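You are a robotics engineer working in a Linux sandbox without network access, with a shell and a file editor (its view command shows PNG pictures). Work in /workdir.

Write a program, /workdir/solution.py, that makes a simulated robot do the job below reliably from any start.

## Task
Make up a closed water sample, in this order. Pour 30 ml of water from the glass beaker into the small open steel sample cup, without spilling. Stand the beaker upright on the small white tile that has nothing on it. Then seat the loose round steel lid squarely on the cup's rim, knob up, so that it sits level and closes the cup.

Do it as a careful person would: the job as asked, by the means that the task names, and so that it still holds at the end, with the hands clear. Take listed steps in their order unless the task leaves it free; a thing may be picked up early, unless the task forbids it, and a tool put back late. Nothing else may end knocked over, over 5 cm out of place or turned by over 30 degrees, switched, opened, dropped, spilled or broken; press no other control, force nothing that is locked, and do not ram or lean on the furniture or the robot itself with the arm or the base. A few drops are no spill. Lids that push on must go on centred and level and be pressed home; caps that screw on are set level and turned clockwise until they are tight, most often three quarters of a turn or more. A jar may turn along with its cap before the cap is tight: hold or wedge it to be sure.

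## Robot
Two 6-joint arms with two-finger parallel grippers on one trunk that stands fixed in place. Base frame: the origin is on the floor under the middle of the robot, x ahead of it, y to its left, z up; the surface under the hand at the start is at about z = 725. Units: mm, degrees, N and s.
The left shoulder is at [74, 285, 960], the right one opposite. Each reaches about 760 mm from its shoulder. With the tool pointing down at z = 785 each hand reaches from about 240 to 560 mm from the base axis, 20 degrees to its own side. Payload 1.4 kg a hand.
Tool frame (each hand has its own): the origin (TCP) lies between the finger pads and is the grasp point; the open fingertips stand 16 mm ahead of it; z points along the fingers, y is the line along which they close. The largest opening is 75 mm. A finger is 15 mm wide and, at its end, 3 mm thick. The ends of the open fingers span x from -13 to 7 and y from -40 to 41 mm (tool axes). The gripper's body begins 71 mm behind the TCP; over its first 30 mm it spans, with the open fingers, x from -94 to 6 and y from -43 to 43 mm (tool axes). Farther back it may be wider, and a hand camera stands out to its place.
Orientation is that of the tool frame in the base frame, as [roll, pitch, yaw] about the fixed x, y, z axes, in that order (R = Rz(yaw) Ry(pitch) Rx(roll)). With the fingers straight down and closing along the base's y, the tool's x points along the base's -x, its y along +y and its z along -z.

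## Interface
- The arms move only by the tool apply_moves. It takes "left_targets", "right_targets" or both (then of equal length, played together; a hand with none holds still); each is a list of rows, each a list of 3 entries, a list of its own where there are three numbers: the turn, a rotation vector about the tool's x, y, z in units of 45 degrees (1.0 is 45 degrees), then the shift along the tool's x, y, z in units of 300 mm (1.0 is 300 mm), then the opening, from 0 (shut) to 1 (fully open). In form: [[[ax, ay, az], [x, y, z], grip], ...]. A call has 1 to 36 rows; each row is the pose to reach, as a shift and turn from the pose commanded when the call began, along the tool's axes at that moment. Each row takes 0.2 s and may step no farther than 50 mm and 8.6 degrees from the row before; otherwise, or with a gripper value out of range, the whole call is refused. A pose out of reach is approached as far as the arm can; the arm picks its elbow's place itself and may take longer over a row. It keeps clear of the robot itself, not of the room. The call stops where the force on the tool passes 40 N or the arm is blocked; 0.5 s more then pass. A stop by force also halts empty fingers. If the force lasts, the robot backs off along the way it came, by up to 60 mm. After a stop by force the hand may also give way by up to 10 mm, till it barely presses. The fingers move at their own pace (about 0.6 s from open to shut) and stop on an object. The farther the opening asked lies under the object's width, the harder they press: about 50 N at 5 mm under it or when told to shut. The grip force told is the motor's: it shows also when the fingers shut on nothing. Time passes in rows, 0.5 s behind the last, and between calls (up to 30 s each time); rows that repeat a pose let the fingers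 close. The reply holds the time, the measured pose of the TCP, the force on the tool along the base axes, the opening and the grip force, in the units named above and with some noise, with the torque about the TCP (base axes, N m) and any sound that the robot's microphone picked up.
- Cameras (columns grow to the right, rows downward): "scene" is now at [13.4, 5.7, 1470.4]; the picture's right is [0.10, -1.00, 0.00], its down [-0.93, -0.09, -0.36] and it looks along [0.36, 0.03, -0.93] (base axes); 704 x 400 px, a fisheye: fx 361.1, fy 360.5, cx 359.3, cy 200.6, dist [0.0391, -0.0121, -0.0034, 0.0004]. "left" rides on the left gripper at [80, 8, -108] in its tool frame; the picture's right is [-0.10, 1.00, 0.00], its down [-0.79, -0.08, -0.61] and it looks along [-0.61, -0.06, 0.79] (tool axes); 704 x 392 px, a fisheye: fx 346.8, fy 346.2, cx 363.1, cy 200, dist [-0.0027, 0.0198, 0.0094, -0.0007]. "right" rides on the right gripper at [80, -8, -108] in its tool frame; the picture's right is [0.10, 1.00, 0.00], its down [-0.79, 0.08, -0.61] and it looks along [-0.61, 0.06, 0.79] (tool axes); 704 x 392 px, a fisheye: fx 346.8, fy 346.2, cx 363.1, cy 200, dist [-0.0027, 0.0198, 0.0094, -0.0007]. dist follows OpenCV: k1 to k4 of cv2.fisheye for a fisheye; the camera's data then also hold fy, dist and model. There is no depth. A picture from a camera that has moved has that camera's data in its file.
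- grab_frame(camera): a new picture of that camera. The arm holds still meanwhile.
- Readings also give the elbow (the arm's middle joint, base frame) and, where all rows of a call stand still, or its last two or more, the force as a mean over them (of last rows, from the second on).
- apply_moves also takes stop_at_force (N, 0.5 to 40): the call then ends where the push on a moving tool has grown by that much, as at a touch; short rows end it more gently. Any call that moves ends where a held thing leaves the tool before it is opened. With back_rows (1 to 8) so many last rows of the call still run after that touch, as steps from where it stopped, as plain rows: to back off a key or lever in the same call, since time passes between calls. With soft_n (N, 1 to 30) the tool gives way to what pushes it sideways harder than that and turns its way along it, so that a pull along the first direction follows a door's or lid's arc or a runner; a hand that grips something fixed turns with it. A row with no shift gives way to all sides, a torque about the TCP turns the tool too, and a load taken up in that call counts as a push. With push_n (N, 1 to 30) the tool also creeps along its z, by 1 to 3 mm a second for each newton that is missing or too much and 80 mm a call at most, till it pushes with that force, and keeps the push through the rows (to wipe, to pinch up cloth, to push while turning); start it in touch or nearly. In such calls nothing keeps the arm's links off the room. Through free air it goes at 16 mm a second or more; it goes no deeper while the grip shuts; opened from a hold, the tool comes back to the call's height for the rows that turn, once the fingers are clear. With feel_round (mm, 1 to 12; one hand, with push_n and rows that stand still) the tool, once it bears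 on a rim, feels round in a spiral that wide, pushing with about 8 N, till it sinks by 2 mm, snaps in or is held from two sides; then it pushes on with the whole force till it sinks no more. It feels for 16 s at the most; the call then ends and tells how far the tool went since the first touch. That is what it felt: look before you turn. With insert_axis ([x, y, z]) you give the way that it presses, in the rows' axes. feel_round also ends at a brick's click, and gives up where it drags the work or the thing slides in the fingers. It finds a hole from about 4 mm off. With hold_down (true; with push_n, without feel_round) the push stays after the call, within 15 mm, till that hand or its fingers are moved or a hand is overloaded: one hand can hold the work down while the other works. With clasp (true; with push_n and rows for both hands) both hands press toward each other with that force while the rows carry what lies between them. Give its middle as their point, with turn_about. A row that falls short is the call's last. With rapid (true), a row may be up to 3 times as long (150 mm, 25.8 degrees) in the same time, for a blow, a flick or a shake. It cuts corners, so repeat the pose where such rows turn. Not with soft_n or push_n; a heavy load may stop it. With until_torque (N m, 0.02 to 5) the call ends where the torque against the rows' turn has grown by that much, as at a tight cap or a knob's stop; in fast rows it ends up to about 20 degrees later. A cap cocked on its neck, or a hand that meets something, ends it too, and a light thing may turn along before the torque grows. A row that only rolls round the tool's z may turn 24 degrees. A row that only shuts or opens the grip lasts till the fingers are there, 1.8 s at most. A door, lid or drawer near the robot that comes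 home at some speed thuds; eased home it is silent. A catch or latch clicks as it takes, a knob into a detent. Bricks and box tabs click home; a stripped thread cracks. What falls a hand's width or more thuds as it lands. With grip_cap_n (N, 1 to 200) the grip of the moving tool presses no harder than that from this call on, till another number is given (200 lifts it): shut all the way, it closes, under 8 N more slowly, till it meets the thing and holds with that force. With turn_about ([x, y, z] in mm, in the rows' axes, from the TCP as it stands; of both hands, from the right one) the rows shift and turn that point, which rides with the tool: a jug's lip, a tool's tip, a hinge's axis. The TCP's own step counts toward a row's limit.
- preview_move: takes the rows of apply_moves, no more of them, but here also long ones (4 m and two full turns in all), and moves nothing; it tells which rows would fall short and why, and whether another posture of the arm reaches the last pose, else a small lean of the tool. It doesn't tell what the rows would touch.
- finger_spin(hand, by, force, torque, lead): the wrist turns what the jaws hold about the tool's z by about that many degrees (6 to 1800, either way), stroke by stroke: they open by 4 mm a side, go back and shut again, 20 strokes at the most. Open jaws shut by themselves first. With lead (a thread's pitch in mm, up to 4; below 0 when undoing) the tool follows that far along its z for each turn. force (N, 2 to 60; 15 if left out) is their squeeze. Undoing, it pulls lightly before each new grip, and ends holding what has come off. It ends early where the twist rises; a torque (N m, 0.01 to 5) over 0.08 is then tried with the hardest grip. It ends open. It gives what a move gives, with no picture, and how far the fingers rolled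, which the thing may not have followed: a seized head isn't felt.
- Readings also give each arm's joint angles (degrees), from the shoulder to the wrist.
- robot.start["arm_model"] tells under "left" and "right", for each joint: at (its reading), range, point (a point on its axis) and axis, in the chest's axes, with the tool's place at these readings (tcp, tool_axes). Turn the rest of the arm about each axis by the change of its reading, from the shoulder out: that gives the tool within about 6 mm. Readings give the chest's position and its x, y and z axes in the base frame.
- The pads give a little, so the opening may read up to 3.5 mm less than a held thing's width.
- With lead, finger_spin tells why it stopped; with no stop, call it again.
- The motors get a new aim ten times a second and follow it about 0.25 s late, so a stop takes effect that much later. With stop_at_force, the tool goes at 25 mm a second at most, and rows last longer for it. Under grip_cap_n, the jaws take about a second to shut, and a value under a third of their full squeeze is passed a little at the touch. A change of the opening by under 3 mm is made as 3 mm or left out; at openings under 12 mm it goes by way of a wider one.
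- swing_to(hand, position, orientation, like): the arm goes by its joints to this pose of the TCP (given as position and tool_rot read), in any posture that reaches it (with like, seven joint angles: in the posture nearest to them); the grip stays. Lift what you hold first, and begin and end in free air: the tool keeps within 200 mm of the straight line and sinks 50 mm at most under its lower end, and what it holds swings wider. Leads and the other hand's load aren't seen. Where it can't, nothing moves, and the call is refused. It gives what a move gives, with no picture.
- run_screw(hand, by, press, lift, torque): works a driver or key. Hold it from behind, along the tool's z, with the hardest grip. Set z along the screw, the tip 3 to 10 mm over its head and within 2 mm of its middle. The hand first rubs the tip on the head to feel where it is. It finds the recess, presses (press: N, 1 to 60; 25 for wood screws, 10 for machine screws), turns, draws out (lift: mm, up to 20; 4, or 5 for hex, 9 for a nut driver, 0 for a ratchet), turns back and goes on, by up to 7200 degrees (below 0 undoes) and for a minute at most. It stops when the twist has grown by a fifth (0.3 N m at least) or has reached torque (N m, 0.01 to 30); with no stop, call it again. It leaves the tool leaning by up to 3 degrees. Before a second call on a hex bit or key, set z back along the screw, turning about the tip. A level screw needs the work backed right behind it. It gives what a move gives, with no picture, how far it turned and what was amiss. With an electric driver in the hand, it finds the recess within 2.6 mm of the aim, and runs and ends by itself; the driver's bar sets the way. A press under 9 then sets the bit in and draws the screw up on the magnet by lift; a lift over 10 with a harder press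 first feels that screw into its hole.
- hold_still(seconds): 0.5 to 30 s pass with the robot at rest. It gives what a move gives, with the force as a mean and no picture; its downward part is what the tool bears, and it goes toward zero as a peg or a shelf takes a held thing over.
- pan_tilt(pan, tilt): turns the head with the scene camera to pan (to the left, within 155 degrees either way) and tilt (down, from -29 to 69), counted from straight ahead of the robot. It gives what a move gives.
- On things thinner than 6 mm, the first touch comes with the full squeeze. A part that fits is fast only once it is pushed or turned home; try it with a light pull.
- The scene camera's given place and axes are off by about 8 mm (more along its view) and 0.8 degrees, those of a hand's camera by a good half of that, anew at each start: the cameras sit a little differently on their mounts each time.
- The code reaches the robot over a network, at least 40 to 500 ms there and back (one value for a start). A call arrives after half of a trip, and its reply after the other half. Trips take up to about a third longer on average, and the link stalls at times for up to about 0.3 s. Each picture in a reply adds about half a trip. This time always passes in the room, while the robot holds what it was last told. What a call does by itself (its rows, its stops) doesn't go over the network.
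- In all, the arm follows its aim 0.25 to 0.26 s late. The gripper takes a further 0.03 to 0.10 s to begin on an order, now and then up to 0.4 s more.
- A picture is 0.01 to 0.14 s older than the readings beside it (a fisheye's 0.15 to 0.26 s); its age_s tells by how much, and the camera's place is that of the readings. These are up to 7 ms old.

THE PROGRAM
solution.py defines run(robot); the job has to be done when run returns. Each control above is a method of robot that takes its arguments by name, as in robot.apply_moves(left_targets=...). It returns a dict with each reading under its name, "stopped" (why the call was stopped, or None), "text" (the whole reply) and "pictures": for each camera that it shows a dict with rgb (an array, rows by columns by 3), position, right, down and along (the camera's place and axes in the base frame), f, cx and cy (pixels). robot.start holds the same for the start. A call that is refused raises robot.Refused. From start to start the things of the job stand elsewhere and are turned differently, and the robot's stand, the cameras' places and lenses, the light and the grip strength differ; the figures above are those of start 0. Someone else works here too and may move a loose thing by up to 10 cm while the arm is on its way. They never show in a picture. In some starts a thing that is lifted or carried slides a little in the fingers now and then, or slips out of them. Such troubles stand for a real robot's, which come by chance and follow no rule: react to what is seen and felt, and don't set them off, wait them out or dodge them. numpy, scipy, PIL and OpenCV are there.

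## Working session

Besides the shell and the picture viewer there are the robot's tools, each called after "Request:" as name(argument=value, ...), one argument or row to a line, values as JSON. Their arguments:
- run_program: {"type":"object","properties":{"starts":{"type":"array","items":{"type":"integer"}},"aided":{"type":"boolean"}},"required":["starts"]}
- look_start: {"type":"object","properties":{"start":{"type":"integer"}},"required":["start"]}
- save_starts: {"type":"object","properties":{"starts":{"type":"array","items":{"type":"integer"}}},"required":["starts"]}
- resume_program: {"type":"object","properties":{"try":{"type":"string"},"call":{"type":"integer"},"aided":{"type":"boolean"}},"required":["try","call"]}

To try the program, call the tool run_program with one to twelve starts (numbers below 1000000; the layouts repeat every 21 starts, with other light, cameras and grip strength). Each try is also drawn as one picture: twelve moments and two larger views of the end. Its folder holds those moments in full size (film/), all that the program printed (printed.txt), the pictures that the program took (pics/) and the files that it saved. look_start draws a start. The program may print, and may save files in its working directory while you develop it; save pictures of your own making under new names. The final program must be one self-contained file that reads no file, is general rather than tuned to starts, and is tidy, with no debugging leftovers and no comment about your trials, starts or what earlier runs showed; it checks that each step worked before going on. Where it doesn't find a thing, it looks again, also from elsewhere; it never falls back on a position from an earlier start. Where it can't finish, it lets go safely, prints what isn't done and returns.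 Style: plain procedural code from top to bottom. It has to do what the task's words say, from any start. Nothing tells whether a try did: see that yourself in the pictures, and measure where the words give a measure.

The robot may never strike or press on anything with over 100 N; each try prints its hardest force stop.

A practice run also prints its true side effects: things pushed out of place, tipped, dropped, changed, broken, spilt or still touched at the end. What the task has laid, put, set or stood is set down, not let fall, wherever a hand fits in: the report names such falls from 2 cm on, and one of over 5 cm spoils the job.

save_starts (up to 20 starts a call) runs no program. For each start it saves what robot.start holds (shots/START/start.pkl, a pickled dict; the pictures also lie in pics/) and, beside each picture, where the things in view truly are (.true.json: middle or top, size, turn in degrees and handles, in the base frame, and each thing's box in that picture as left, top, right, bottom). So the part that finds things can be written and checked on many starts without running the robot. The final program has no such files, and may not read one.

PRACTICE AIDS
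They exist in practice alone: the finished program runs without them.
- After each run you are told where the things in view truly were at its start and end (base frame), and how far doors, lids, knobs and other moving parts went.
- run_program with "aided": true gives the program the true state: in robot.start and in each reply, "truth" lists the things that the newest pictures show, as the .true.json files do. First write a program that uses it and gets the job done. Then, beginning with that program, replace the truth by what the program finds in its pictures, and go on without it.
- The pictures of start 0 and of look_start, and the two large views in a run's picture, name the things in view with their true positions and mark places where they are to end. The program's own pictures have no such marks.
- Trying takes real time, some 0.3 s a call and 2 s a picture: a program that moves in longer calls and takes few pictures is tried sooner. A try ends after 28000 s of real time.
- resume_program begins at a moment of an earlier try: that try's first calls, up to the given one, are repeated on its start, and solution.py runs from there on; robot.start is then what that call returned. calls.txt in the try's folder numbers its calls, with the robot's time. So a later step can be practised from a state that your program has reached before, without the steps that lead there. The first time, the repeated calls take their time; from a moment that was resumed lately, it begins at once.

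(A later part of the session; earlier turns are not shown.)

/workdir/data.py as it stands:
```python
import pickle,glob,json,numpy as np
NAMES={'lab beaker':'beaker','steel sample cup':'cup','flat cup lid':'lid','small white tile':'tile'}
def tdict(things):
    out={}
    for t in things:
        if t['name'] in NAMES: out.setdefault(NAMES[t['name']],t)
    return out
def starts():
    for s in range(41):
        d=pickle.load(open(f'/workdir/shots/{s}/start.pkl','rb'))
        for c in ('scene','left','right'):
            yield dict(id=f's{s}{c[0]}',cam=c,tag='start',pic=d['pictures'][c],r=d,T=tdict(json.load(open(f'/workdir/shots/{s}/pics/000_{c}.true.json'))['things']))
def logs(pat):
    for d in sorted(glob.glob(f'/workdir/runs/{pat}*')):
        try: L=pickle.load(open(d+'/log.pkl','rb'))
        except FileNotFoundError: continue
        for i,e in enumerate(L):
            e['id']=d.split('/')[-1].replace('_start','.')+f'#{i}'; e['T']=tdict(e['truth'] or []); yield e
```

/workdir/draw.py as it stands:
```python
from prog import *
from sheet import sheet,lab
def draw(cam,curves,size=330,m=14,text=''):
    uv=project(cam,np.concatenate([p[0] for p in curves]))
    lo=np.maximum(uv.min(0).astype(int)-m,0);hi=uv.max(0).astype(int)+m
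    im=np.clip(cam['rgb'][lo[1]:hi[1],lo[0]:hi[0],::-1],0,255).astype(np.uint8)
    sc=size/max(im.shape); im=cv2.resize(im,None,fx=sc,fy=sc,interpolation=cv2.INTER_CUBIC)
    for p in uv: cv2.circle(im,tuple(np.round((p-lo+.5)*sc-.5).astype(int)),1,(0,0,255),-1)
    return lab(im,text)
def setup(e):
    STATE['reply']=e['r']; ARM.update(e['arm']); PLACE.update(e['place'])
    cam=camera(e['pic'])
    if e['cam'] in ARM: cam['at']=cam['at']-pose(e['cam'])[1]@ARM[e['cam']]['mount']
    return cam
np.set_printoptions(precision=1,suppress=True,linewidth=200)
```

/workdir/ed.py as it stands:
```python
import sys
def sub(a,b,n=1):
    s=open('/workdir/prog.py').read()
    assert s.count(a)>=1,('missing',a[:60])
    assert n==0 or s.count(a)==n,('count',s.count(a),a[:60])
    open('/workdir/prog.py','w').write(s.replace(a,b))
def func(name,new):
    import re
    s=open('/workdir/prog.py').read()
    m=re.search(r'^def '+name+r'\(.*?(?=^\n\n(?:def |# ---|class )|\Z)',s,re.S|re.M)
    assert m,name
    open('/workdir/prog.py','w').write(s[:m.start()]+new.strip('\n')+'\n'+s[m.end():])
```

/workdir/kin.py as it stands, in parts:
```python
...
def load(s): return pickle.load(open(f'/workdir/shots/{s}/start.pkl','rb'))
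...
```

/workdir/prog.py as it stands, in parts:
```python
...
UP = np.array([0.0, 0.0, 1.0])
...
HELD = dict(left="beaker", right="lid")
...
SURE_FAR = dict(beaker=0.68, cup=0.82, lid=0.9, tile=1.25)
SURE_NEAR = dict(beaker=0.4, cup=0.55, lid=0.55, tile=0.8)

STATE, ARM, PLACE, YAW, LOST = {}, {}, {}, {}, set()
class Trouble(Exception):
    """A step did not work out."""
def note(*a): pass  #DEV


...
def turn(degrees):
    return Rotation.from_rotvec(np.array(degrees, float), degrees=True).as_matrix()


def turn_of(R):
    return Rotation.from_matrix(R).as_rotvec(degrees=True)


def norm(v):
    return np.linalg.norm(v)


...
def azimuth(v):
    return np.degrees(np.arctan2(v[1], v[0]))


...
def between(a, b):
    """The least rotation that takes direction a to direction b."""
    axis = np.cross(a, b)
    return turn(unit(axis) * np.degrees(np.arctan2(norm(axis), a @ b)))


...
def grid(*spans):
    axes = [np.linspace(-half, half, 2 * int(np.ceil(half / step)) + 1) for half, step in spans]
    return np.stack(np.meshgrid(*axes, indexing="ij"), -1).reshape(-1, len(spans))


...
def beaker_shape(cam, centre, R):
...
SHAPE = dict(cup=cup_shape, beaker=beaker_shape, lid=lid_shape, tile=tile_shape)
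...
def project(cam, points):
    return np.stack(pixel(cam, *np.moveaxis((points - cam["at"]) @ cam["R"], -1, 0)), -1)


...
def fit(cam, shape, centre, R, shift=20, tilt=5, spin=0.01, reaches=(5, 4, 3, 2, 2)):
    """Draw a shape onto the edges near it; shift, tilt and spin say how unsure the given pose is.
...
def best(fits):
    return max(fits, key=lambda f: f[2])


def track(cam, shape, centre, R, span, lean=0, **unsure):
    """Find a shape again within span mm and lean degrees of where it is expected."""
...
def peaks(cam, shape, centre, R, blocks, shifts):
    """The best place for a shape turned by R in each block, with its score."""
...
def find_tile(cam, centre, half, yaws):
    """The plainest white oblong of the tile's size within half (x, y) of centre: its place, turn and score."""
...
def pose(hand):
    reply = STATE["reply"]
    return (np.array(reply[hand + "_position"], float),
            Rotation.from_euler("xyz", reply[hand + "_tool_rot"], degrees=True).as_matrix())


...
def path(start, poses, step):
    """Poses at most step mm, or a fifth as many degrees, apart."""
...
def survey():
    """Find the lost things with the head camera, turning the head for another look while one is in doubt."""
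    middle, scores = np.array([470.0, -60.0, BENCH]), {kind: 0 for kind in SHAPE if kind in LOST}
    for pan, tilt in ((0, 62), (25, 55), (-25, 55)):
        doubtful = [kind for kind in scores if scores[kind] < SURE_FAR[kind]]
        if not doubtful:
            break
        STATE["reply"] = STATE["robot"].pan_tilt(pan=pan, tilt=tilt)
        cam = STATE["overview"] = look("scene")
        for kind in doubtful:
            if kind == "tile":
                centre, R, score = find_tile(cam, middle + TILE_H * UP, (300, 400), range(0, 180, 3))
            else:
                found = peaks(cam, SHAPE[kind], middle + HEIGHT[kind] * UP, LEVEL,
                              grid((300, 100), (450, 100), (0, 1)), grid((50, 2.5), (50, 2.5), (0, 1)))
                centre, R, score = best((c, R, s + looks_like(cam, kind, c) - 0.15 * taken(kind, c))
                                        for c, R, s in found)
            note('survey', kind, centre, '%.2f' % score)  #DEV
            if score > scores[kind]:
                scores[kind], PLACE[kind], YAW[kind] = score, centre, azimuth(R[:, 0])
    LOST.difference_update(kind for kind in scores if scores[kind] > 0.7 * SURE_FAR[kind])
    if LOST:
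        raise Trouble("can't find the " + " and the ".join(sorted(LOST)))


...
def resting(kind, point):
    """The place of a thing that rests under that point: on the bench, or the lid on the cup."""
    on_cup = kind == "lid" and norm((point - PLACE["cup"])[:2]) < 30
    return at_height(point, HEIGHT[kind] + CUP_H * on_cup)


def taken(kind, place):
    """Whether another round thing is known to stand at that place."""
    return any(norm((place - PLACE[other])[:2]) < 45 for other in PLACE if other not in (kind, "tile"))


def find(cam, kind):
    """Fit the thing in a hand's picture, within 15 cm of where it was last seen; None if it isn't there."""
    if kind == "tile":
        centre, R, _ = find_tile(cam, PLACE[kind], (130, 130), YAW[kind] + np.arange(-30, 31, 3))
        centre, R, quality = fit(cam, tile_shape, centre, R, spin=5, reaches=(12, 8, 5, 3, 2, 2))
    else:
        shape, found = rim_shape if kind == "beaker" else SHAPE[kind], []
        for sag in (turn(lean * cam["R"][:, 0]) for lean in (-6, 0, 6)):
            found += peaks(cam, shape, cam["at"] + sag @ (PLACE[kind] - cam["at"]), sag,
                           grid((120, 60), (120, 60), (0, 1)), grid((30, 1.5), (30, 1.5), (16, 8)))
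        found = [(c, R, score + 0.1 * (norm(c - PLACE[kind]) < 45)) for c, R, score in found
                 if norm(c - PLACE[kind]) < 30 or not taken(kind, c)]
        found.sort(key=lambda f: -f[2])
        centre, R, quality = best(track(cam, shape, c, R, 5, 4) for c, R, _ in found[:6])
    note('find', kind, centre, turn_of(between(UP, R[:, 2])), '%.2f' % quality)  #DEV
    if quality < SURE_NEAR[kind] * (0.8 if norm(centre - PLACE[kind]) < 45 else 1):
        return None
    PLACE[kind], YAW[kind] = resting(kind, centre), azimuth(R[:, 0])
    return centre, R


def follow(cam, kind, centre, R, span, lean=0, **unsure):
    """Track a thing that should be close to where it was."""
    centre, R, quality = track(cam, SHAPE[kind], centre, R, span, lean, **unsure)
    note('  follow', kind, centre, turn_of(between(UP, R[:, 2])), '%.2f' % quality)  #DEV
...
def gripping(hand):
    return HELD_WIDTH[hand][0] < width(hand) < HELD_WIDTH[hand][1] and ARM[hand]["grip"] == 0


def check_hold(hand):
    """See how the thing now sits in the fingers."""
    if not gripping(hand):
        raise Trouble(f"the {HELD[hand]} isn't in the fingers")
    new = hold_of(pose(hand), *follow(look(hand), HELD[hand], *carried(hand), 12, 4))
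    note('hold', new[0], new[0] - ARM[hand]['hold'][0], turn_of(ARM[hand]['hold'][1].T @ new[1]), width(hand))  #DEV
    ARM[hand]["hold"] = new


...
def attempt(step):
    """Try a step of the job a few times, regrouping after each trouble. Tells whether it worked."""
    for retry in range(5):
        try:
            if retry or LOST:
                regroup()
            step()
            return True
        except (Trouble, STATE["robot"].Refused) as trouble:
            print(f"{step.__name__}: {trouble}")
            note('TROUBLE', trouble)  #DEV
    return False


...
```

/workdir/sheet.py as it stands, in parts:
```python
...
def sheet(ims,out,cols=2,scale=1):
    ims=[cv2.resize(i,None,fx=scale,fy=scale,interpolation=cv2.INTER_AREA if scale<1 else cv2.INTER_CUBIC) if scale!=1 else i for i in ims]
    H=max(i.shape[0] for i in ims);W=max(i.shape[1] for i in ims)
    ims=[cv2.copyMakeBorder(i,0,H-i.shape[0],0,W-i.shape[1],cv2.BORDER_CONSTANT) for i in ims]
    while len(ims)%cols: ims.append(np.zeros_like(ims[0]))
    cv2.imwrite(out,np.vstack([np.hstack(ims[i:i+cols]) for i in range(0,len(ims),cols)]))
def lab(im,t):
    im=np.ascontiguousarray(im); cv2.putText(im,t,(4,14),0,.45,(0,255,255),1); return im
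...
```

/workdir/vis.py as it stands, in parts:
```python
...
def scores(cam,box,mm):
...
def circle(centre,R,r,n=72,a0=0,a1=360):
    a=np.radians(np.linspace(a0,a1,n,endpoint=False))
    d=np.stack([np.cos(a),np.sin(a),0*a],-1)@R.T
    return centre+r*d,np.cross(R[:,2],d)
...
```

```bash
cd /workdir && python3 sheet.py 033_start27 "i in (56,57,60,61)" 2 1.0; cat exp_seat.py; python3 - <<'E'
import data,numpy as np
H=dict(beaker=820,cup=766,lid=728.5,tile=731)
z={}
for p in ('021','022','027','031','032','033'):
  for e in data.logs(p):
    for n in e['notes']:
        if n[0]=='find' and float(n[4])>dict(beaker=.42,cup=.55,lid=.55,tile=.8)[n[1]]: z.setdefault(n[1],[]).append((round(n[2][2]-e['place'][n[1]][2]),e['id'],n[4]))
for k,v in z.items(): v.sort(); print(k,len(v),v[:4],v[-12:] if k=='lid' else v[-4:])
E
```

```text
import sys; sys.path.insert(0,'/workdir')
import wrap as W, prog
from prog import *
def main(robot):
    STATE.update(robot=robot, reply=robot.start, poured=0, error=(0, LEVEL))
    PLACE.clear(); LOST.update(SHAPE)
    for hand in PARK: ARM[hand] = {"grip": 1, "hold": None, "mount": np.zeros(3), "mount quality": 0}
    for i in range(3):
        print(i, attempt(close_cup))
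        park('right')
W.MAIN=main
run=W.run
beaker 83 [(-23, '027.12#15', '0.57'), (-23, '033.33#4', '0.46'), (-21, '027.12#3', '0.53'), (-20, '021.12#3', '0.52')] [(3, '031.18#4', '0.57'), (4, '033.39#5', '0.57'), (7, '022.16#5', '0.55'), (7, '033.39#4', '0.59')]
cup 104 [(-10, '033.28#23', '0.72'), (-6, '033.39#15', '0.88'), (-6, '033.39#59', '0.79'), (-5, '031.18#58', '0.84')] [(14, '022.15#25', '0.82'), (14, '022.15#477', '0.85'), (14, '027.15#25', '0.84'), (15, '022.15#253', '0.79')]
tile 46 [(-18, '033.39#47', '0.98'), (-12, '027.12#82', '0.96'), (-12, '031.18#46', '0.99'), (-12, '033.33#54', '0.97')] [(18, '033.25#50', '0.98'), (19, '031.36#51', '0.97'), (19, '032.36#48', '0.98'), (20, '027.15#57', '0.98')]
lid 64 [(-7, '033.33#80', '0.85'), (-6, '031.7#77', '0.86'), (-6, '033.28#59', '0.80'), (-5, '031.18#52', '0.88')] [(8, '032.38#53', '0.86'), (9, '021.5#66', '0.83'), (9, '027.17#111', '0.88'), (9, '027.17#83', '0.85'), (9, '027.17#97', '0.85'), (9, '031.0#77', '0.87'), (10, '027.17#69', '0.84'), (46, '033.27#61', '0.69'), (46, '033.27#67', '0.68'), (46, '033.27#73', '0.68'), (46, '033.27#79', '0.70'), (51, '033.27#60', '0.66')]
```

View /workdir/view/s.png

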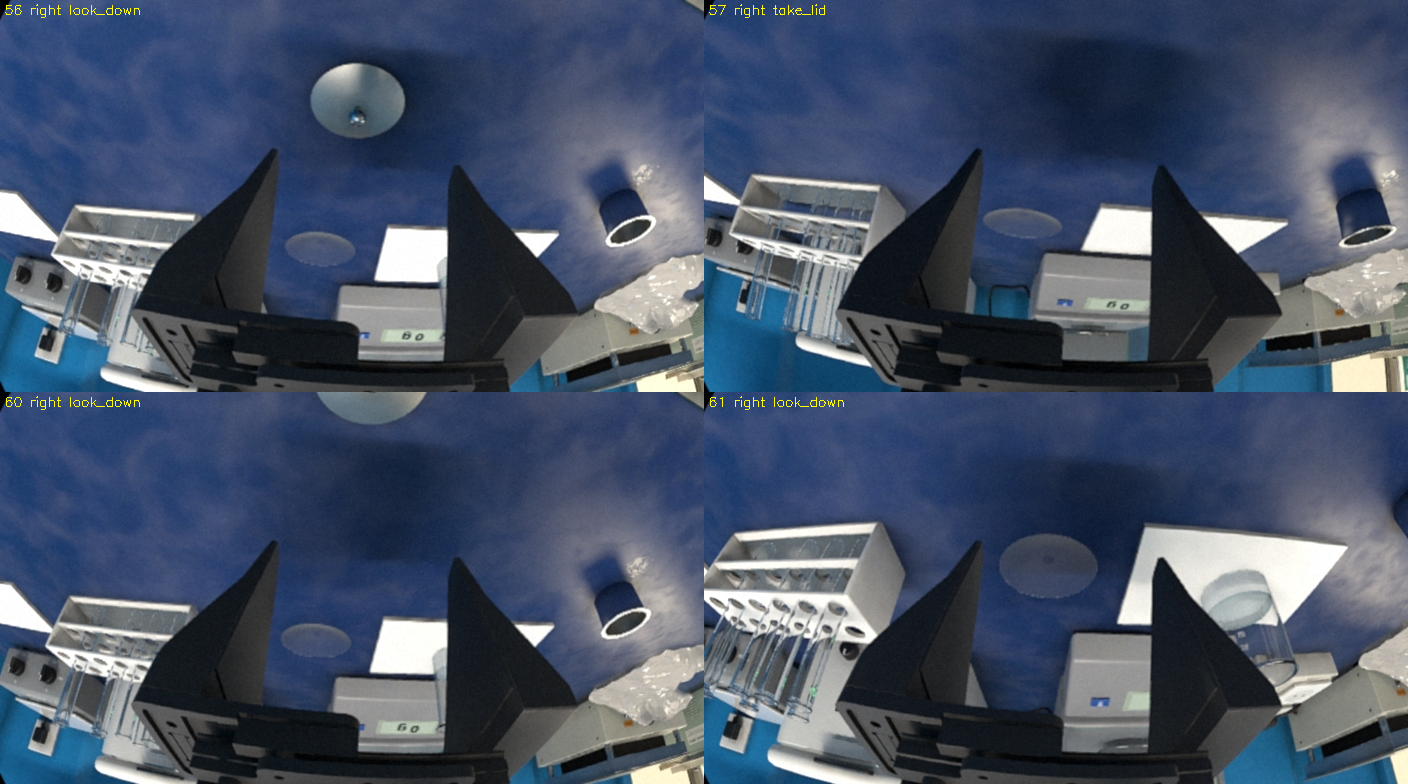

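```bash
cd /workdir && python3 - <<'E'
from ed import *
func('find','''def find(cam, kind):
    """Fit the thing in a hand's picture, within 15 cm of where it was last seen; None if it isn't there.

    An outline that fits only at a wrong height belongs to another thing of a different size.
    """
    if kind == "tile":
        centre, R, _ = find_tile(cam, PLACE[kind], (130, 130), YAW[kind] + np.arange(-30, 31, 3))
        centre, R, quality = fit(cam, tile_shape, centre, R, spin=5, reaches=(12, 8, 5, 3, 2, 2))
    else:
        shape, found = rim_shape if kind == "beaker" else SHAPE[kind], []
        for sag in (turn(lean * cam["R"][:, 0]) for lean in (-6, 0, 6)):
            found += peaks(cam, shape, cam["at"] + sag @ (PLACE[kind] - cam["at"]), sag,
                           grid((120, 60), (120, 60), (0, 1)), grid((30, 1.5), (30, 1.5), (16, 8)))
        found = [(c, R, score + 0.1 * (norm(c - PLACE[kind]) < 45)) for c, R, score in found
                 if norm(c - PLACE[kind]) < 30 or not taken(kind, c)]
        found.sort(key=lambda f: -f[2])
        centre, R, quality = best(track(cam, shape, c, R, 5, 4) for c, R, _ in found[:6])
    note('find', kind, centre, turn_of(between(UP, R[:, 2])), '%.2f' % quality)  #DEV
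    place, needed = resting(kind, centre), SURE_NEAR[kind] * (0.8 if norm(centre - PLACE[kind]) < 45 else 1)
    if quality < needed or abs(centre[2] - place[2]) > HEIGHT_SLACK[kind]:
        return None
    PLACE[kind], YAW[kind] = place, azimuth(R[:, 0])
    return centre, R
''')
sub('''SURE_NEAR = dict(beaker=0.4, cup=0.55, lid=0.55, tile=0.8)
''','''SURE_NEAR = dict(beaker=0.4, cup=0.55, lid=0.65, tile=0.8)
HEIGHT_SLACK = dict(beaker=40, cup=30, lid=25, tile=40)
''')
sub('''norm((point - PLACE["cup"])[:2]) < 30
''','''norm((point - PLACE["cup"])[:2]) < 45
''')
sub('''    if not gripping(hand):
        raise Trouble(f"the fingers didn't close on the {HELD[hand]}")
''','''    if not gripping(hand):
        LOST.add(HELD[hand])
        raise Trouble(f"the fingers didn't close on the {HELD[hand]}")
''')
sub('''                scores[kind], PLACE[kind], YAW[kind] = score, centre, azimuth(R[:, 0])''','''                scores[kind], PLACE[kind], YAW[kind] = score, resting(kind, centre), azimuth(R[:, 0])''')
sub('for retry in range(5):','for retry in range(7):')
E
grep -n 'SURE_NEAR' prog.py; python3 - <<'E'
import sys; sys.path.insert(0,'/workdir')
import data,numpy as np
q={}
for p in ('027','031','032','033'):
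  for e in data.logs(p):
    for n in e['notes']:
        if n[0]=='  follow': q.setdefault((n[1],e['tag']),[]).append(float(n[4]))
        if n[0]=='  glimpse': q.setdefault((n[1],'glimpse'),[]).append(float(n[3]))
for k,v in sorted(q.items()): print(k,len(v),np.sort(v)[:12])
E
```

```text
38:SURE_NEAR = dict(beaker=0.4, cup=0.55, lid=0.65, tile=0.8)
548:    place, needed = resting(kind, centre), SURE_NEAR[kind] * (0.8 if norm(centre - PLACE[kind]) < 45 else 1)
559:    if quality < 0.55 * SURE_NEAR[kind]:
568:    return (seen, turned) if quality > 0.6 * SURE_NEAR[kind] else (centre, R)
('beaker', 'check_hold') 149 [0.24 0.27 0.27 0.29 0.3  0.32 0.34 0.34 0.36 0.36 0.36 0.36]
('beaker', 'grasp_beaker') 236 [0.31 0.33 0.33 0.33 0.33 0.34 0.34 0.34 0.34 0.35 0.35 0.35]
('beaker', 'see_beaker') 188 [0.1  0.14 0.35 0.37 0.39 0.4  0.42 0.43 0.44 0.45 0.45 0.45]
('beaker', 'stand_beaker') 33 [0.49 0.49 0.51 0.51 0.52 0.53 0.53 0.53 0.53 0.54 0.55 0.55]
('cup', 'glimpse') 54 [0.   0.22 0.4  0.5  0.52 0.56 0.57 0.58 0.59 0.6  0.61 0.61]
('cup', 'lay_lid') 31 [0.   0.54 0.55 0.58 0.58 0.58 0.59 0.59 0.63 0.63 0.63 0.66]
('cup', 'sight') 989 [0.6  0.61 0.61 0.62 0.62 0.62 0.62 0.63 0.63 0.63 0.63 0.63]
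('lid', 'check_hold') 100 [0.5  0.5  0.51 0.52 0.52 0.54 0.55 0.56 0.56 0.57 0.57 0.58]
('lid', 'close_cup') 53 [0.75 0.77 0.78 0.8  0.8  0.8  0.81 0.81 0.81 0.81 0.81 0.81]
('lid', 'glimpse') 12 [0.55 0.6  0.64 0.7  0.71 0.72 0.72 0.8  0.8  0.85 0.88 0.88]
('lid', 'lay_lid') 85 [0.5  0.52 0.53 0.54 0.54 0.54 0.54 0.54 0.55 0.55 0.55 0.56]
('lid', 'nudge_lid') 12 [0.7  0.7  0.75 0.76 0.76 0.79 0.82 0.83 0.86 0.89 0.89 0.89]
('lid', 'take_lid') 149 [0.06 0.08 0.09 0.09 0.1  0.54 0.56 0.59 0.6  0.61 0.61 0.61]
('tile', 'sight') 134 [0.63 0.63 0.63 0.64 0.65 0.66 0.66 0.66 0.69 0.69 0.7  0.71]
('tile', 'stand_beaker') 33 [0.8  0.82 0.82 0.82 0.82 0.82 0.82 0.83 0.84 0.84 0.85 0.86]
```

```bash
cd /workdir && cat > t_low.py <<'E'
from draw import *
import data
ims=[]
for p in ('027','031','032','033'):
  for e in data.logs(p):
    for n in e['notes']:
        if n[0]=='  follow' and n[1]=='beaker' and float(n[4])<0.31:
            cam=setup(e); h=[m for m in e['notes'] if m[0]=='hold']
            print(e['id'],e['tag'],n[4],h[0][2:] if h else '',[m[1] for m in e['notes'] if m[0]=='TROUBLE'])
            im=np.ascontiguousarray(e['pic']['rgb'][:,:,::-1])
            R=turn(n[3])
            for c in beaker_shape(cam,n[2],R):
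                for q in project(cam,c[0]): cv2.circle(im,tuple(np.round(q).astype(int)),1,(0,0,255),-1)
            ims.append(lab(im[:,100:620],e['id']+' '+e['tag']+' '+n[4]))
sheet(ims[:8],'view/s.png',4,0.85)
E
python3 t_low.py
```

```text
027.12#17 see_beaker 0.10  [Trouble("the beaker isn't where it was")]
027.12#67 see_beaker 0.14  [Trouble("the beaker isn't where it was")]
027.15#24 check_hold 0.27 (array([ 1.3, -0.1,  9. ]), array([-2. ,  1.6,  0. ]), 69.9) []
027.15#26 check_hold 0.27 (array([12.4,  0.2,  3.9]), array([-2.2,  2.2,  0. ]), 69.9) []
027.15#56 check_hold 0.29 (array([10.2,  1. ,  5.7]), array([ 3.4, -2.1,  0. ]), 69.7) []
033.25#49 check_hold 0.30 (array([10.4,  1.8,  2.9]), array([ 1.7, -4.2,  0.1]), 67.5) []
033.35#27 check_hold 0.24 (array([-9.3, -2.4, 10.9]), array([5. , 0.7, 0. ]), 68.0) [Trouble('the left arm was stopped: stopped in row 5 (left hand): the held thing left the tool; the commanded pose is now the measured one')]
```

View /workdir/view/s.png

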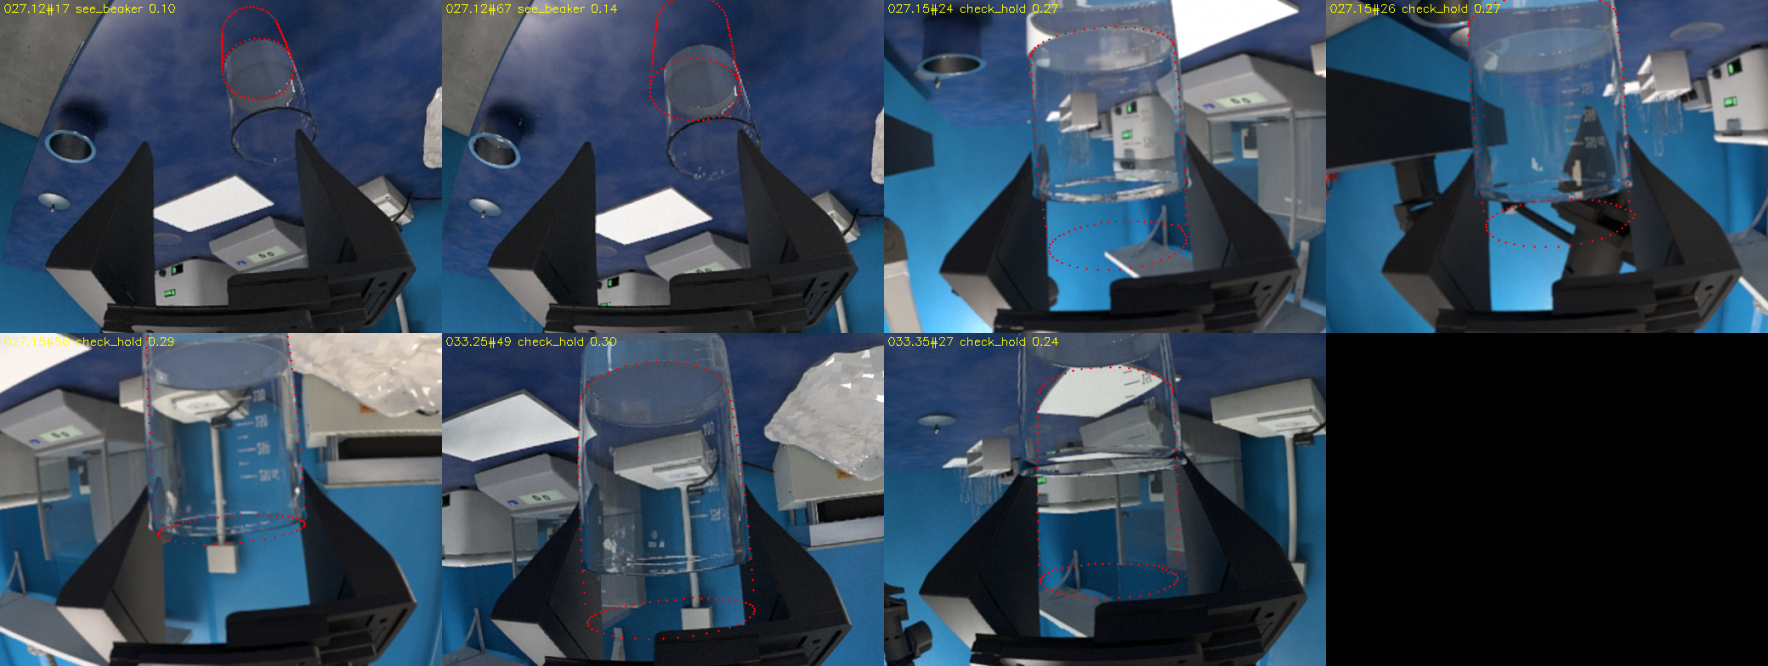

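```bash
cd /workdir && grep -A22 '^#25 ' runs/033_start35/notes.txt | cut -c1-190; echo; grep -E 'check_hold|^hold|RESULT|^#4[6-9]|^#5[0-5]|sight' runs/033_start25/notes.txt | cut -c1-170 | (head -14; echo ...; tail -32); cat runs/033_start35/printed.txt; python3 sheet.py 033_start35 "24<i<31" 3 0.8
```

```text
#25 call 98 t=149.5 left grasp_beaker | 
  follow beaker [441.5 151.  809.8] [-3.   4.4  0. ] 0.39
   move left [422.8 163.  767.4] err [0.3 0.3 0.8] [-0.1 -0.2  0.2] F [-2.4, 1.3, 2.1] w 74.9
#26 call 101 t=152.1 left grasp_beaker | 
  follow beaker [438.8 154.  812. ] [-2.5  4.5  0. ] 0.39
   move left [434.7 152.8 769.2] err [-0.3  0.4  0.9] [ 0.  -0.2 -0.1] F [0.4, 0.2, -0.5] w 74.9
   move left [434.8 152.2 853.2] err [ 2.6 -1.3  1.2] [-0.2 -0.9 -0.1] F [-0.5, 0.5, -4.9] w 68.0
#27 call 108 t=161.9 left check_hold | beaker=[429,153,803]/1/88
  follow beaker [445.8 143.8 896.9] [-2.4  0.4  0. ] 0.24
hold [-46.   -2.3 -13.4] [-9.3 -2.4 10.9] [5.  0.7 0. ] 68.0
way -150.1 margin 20 clear 0 side -55.2
TROUBLE the left arm was stopped: stopped in row 5 (left hand): the held thing left the tool; the commanded pose is now the measured one
   move right [ 250. -430. 1000.] err [-0.6  0.3  0.3] [-0.1 -0.  -0.1] F [1.7, 1.5, 0.3] w 74.9
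#28 call 120 t=172.7 right calibrate | beaker=[432,130,772]/0/85
mount right [-0.3  0.2 -0.1] 0.88
   move left [ 250.  430. 1000.] err [-1.1  3.1 -4.4] [ 0.4  0.8 -0.2] F [-3.0, -2.1, -3.4] w 74.9
#29 call 125 t=181.8 left calibrate | 
mount left [ 0.1 -0.1  0.2] 0.73
   move left [414.5  77.9 906.8] err [ 0.6 -1.3 -0.3] [0.4 0.2 0.1] F [-7.9, 4.9, -1.9] w 74.9
#30 call 129 t=188.5 left look_down | 
find beaker [422.9 135.5 817.7] [1.4 1.6 0. ] 0.61
   move left [414.5 130.5 906.8] err [2.2 0.4 5.3] [-0.6 -1.1  0.2] F [8.3, -5.8, 1.3] w 74.9
#31 call 133 t=193.8 left look_down | 

#17 call 56 t=76.2 left check_hold | beaker=[370,129,832]/1/76
hold [-39.6  -1.5 -35.6] [ -2.6  -1.1 -11.7] [ 4.4 -1.4 -0.1] 68.9
#20 call 74 t=107.3 left check_hold | beaker=[378,2,826]/2/49
hold [-35.2  -0.6 -42.5] [ 4.4  0.8 -6.9] [ 3.3 -2.1  0. ] 67.9
#21 call 77 t=116.9 right sight | beaker=[402,33,808]/41/51
  sight [382.8  17.2 845.9] tilt 41.6 error [-15.  -18.1  21.5] [-3.8  1.  -1.6] 0.55
#22 call 79 t=121.5 right sight | beaker=[379,2,809]/43/51
  sight [356.9 -10.2 843.7] tilt 43.3 error [-16.2 -20.3  21.8] [-3.9  0.6 -2.3] 0.65
#23 call 81 t=123.3 right sight | beaker=[375,-2,805]/46/52
  sight [351.3 -15.1 838.7] tilt 45.5 error [-16.8 -21.4  20.7] [-3.7  0.5 -2.4] 0.50
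#24 call 83 t=124.9 right sight | beaker=[374,-6,804]/48/53
  sight [349.3 -19.7 836.4] tilt 48.0 error [-17.5 -20.9  19.4] [-3.7  0.8 -2.4] 0.48
#25 call 86 t=127.2 right sight | beaker=[373,-7,801]/49/47
  sight [348.6 -22.9 834.2] tilt 48.8 error [-16.9 -19.7  17.9] [-3.6  1.  -2.2] 0.50
...
pour: the hand's camera doesn't show the beaker
pour: the left arm was stopped: stopped in row 5 (left hand): the held thing left the tool; the commanded pose is now the measured one
stand_beaker: the hand's camera doesn't show the tile
Done: 30 ml in the closed cup, the beaker on the tile.
real 1329 s
```

View /workdir/view/s.png

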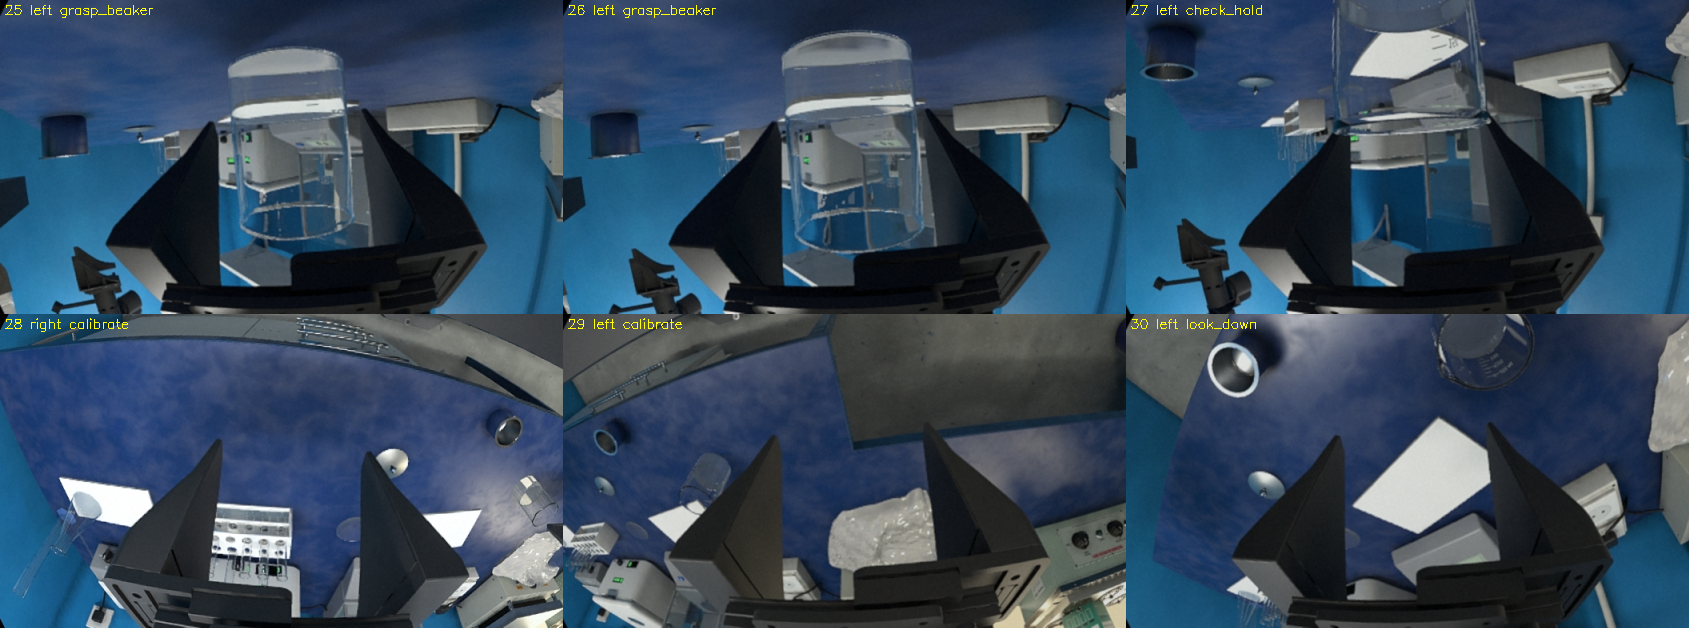

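```bash
cd /workdir && cat > t_slide.py <<'E'
from draw import *
import data,pickle
out=[]
for p in ('019','021','022','027','031','032','033'):
  prev=None; line=''; run=None
  for e in data.logs(p):
    r=e['id'].split('#')[0]
    if r!=run:
        if line: print(run,line)
        run=r; line=''
    if e['tag']=='grasp_beaker': prev=e; fresh=True
    if e['tag']=='check_hold' and e['cam']=='left' and 'beaker' in e['T'] and e['arm']['left'].get('origin') is not None:
        STATE['reply']=e['r']; P,T=pose('left'); p0,T0=e['arm']['left']['origin']
        if fresh: hold0=e['arm']['left']['hold']; base=772.5 if prev['T']['beaker']['centre'][2]<775 else 778
        b=e['T']['beaker']
        mid=(P+T@(hold0[0]-47.5*hold0[1][:,2]))[2]-(p0+T0@(hold0[0]-47.5*hold0[1][:,2]))[2]
        s=mid-(b['centre'][2]-base)
        h=[m for m in e['notes'] if m[0]=='hold']
        got=-(h[0][1]-hold0[0])@hold0[1][:,2] if h else np.nan
        pitch=np.degrees(np.arcsin(-T0[2,2]))
        line+=f" | {'*' if fresh else ''}#{e['id'].split('#')[1]} p{pitch:.0f} {s:.0f}/{got:.0f}"
        e['hold0']=hold0; e['slide']=s; e['fresh']=fresh; e['pitch']=pitch; out.append(e); fresh=False
  print(run,line)
pickle.dump(out,open('view/holds.pkl','wb'))
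E
python3 t_slide.py
```

```text
Traceback (most recent call last):
  File "/workdir/t_slide.py", line 14, in <module>
    if fresh: hold0=e['arm']['left']['hold']; base=772.5 if prev['T']['beaker']['centre'][2]<775 else 778
       ^^^^^
NameError: name 'fresh' is not defined
```

```bash
cd /workdir && sed -i "s/for p in ('019','021','022','027','031','032','033')/for p in ('022','027','031','032','033')/; s/if e\['tag'\]=='grasp_beaker': prev/if e['tag'] in ('grasp_beaker','approach','grasp'): prev/" t_slide.py && python3 - <<'E'
import sys; sys.path.insert(0,'/workdir')
import data,collections
for p in ('019','021','022'):
    print(p,collections.Counter(e['tag'] for e in data.logs(p) if e['cam']=='left'))
E
python3 t_slide.py
```

```text
019 Counter({'take_beaker': 28, 'check_hold': 12, 'calibrate': 11, 'look_down': 4})
021 Counter({'grasp_beaker': 16, 'check_hold': 12, 'see_beaker': 11, 'look_down': 4, 'calibrate': 3})
022 Counter({'grasp_beaker': 52, 'see_beaker': 41, 'check_hold': 35, 'look_down': 13, 'calibrate': 7})
022.11  | *#10 p87 0/1 | #11 p87 4/1 | *#19 p36 0/-2 | #21 p36 1/-1 | #48 p36 1/-0
022.12  | *#13 p53 1/-3 | #14 p53 0/-3 | *#25 p42 1/-3 | #27 p42 3/-3 | #53 p42 4/-4 | #58 p42 -3/-3 | #63 p42 -3/-4 | #68 p42 -2/-4
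022.15  | *#14 p87 1/1 | #15 p87 37/12 | *#24 p34 26/-4 | #26 p34 27/3 | #254 p34 31/13 | #478 p34 34/23
022.16  | *#13 p86 2/1 | #14 p86 -2/2 | *#22 p28 1/-0 | #24 p28 -1/3 | #52 p28 -1/1
022.8  | *#25 p46 1/3 | #26 p46 -0/-0 | *#34 p31 1/-1 | #36 p31 1/-2 | #64 p31 2/-2
022.9  | *#12 p85 0/-2 | #13 p85 -2/-1 | *#21 p32 2/-0 | #23 p32 -1/-0 | #57 p32 1/-2 | #67 p32 3/1
027.1  | *#12 p86 2/-0 | #13 p86 1/-0 | *#21 p31 2/-2 | #23 p31 0/-1 | #74 p31 3/1
027.12  | *#13 p54 1/-4 | #14 p54 2/-2 | *#30 p39 2/-4 | #32 p39 4/-3 | #59 p39 -0/-2 | *#80 p33 2/-4 | #81 p33 2/-4
027.14  | *#12 p89 0/-1 | #13 p89 0/2 | *#32 p34 2/-3 | #34 p34 4/-3 | #63 p34 1/-1
027.15  | *#14 p87 -0/-3 | #15 p87 -2/-1 | *#24 p34 38/6 | #26 p34 40/19 | #56 p34 35/30
027.17  | *#13 p35 1/-1 | #15 p35 -3/-0 | #48 p35 -1/-0
027.20  | *#11 p86 2/-0 | #12 p86 1/-1 | *#24 p30 1/-2 | #26 p30 -0/-2 | #51 p30 3/-1
031.0  | *#13 p86 1/0 | #14 p86 1/-1 | *#22 p31 2/-0 | #24 p31 0/-1 | #67 p31 2/-1
031.10  | *#10 p86 1/-0 | #11 p86 3/-1 | *#19 p33 1/-0 | #21 p33 2/-1 | #51 p33 0/-1
031.13  | *#13 p86 1/-2 | #14 p86 -1/-2 | *#24 p35 2/-1 | #26 p35 5/-2 | #54 p35 -4/-2
031.18  | *#13 p35 1/-1 | #15 p35 2/-1 | #45 p35 1/1
031.19  | *#11 p87 21/20 | #12 p87 22/20 | *#20 p34 3/-2 | #22 p34 3/-1 | #46 p34 3/-1
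031.36  | *#12 p87 -0/-2 | #13 p87 -1/-1 | *#22 p35 2/-1 | #24 p35 3/-2 | #50 p35 -2/-3
031.4  | *#10 p34 1/0 | #12 p34 2/0 | #37 p34 -0/-0
031.6  | *#12 p30 1/0 | #14 p30 -0/-1 | #60 p30 3/0
031.7  | *#10 p87 0/0 | #11 p87 3/0 | *#20 p36 2/-1 | #22 p36 2/-2 | #70 p36 3/-2
032.23  | *#10 p33 1/1 | #12 p33 3/0 | #42 p33 3/0
032.24  | *#12 p87 1/-2 | #13 p87 2/-2 | *#21 p40 2/-2 | #23 p40 3/-4 | #55 p40 -1/-3
032.26  | *#10 p87 1/-2 | #11 p87 -4/-1 | *#19 p37 2/-1 | #21 p37 -2/-2 | #51 p37 3/-2
032.27  | *#12 p32 2/-1 | #14 p32 1/-3 | #42 p32 4/-2
032.29  | *#14 p31 2/-1 | #16 p31 1/2 | #45 p31 0/-0
032.30  | *#14 p86 0/-1 | #15 p86 -1/0 | *#23 p32 1/1 | #25 p32 0/-0 | #63 p32 3/0
032.32  | *#11 p87 1/0 | #12 p87 5/1 | *#20 p31 -0/-1 | #22 p31 -0/-1 | #54 p31 0/-0
032.36  | *#13 p87 19/17 | #14 p87 27/27 | *#22 p35 4/-1 | #24 p35 7/-2 | #47 p35 2/-1
032.37  | *#12 p87 2/1 | #13 p87 -2/5 | *#21 p28 2/2 | #23 p28 -1/2 | #55 p28 0/2
032.38  | *#13 p32 1/-2 | #15 p32 -2/-2 | #46 p32 0/-2
033.25  | *#17 p36 23/-9 | #20 p36 25/-9 | #49 p36 22/1
033.27  | *#13 p28 3/1 | #15 p28 0/1 | #49 p28 2/-0
033.28  | *#13 p88 1/1 | #14 p88 4/1 | *#22 p33 2/-2 | #25 p33 3/-3 | #52 p33 3/-1
033.31  | *#14 p87 1/1 | #15 p87 4/1 | *#23 p36 2/-1 | #26 p36 2/-2 | #53 p36 1/-3
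033.33  | *#16 p49 0/-1 | #17 p49 -0/-2 | *#28 p42 2/-3 | #30 p42 3/-3 | #53 p42 1/-1 | *#68 p33 2/-5 | #69 p33 3/-2
033.34  | *#14 p86 -0/-2 | #15 p86 -0/-2 | *#23 p39 2/-3 | #26 p39 5/-2 | #52 p39 -3/-3
033.35  | *#17 p88 1/-1 | #18 p88 0/-1 | *#27 p36 53/-2 | *#39 p36 2/-2 | #42 p36 4/-3 | #69 p36 1/-2 | #75 p36 1/-3
033.39  | *#14 p30 1/-0 | #17 p30 4/-1 | #46 p30 4/4
```

```bash
cd /workdir && cat > t_slide2.py <<'E'
from draw import *
import pickle
H=pickle.load(open('view/holds.pkl','rb'))
sel=[e for e in H if e['slide']>12 and e['pitch']<60]+[e for e in H if e['slide']<12 and e['pitch']<60][::17]
ims=[lab(np.ascontiguousarray(e['pic']['rgb'][0:330,215:495,::-1]),'%s %.0f'%(e['id'],e['slide'])) for e in sel]
sheet(ims[:18],'view/s.png',6,1.05)
E
python3 t_slide2.py
```

```text
(no output)
```

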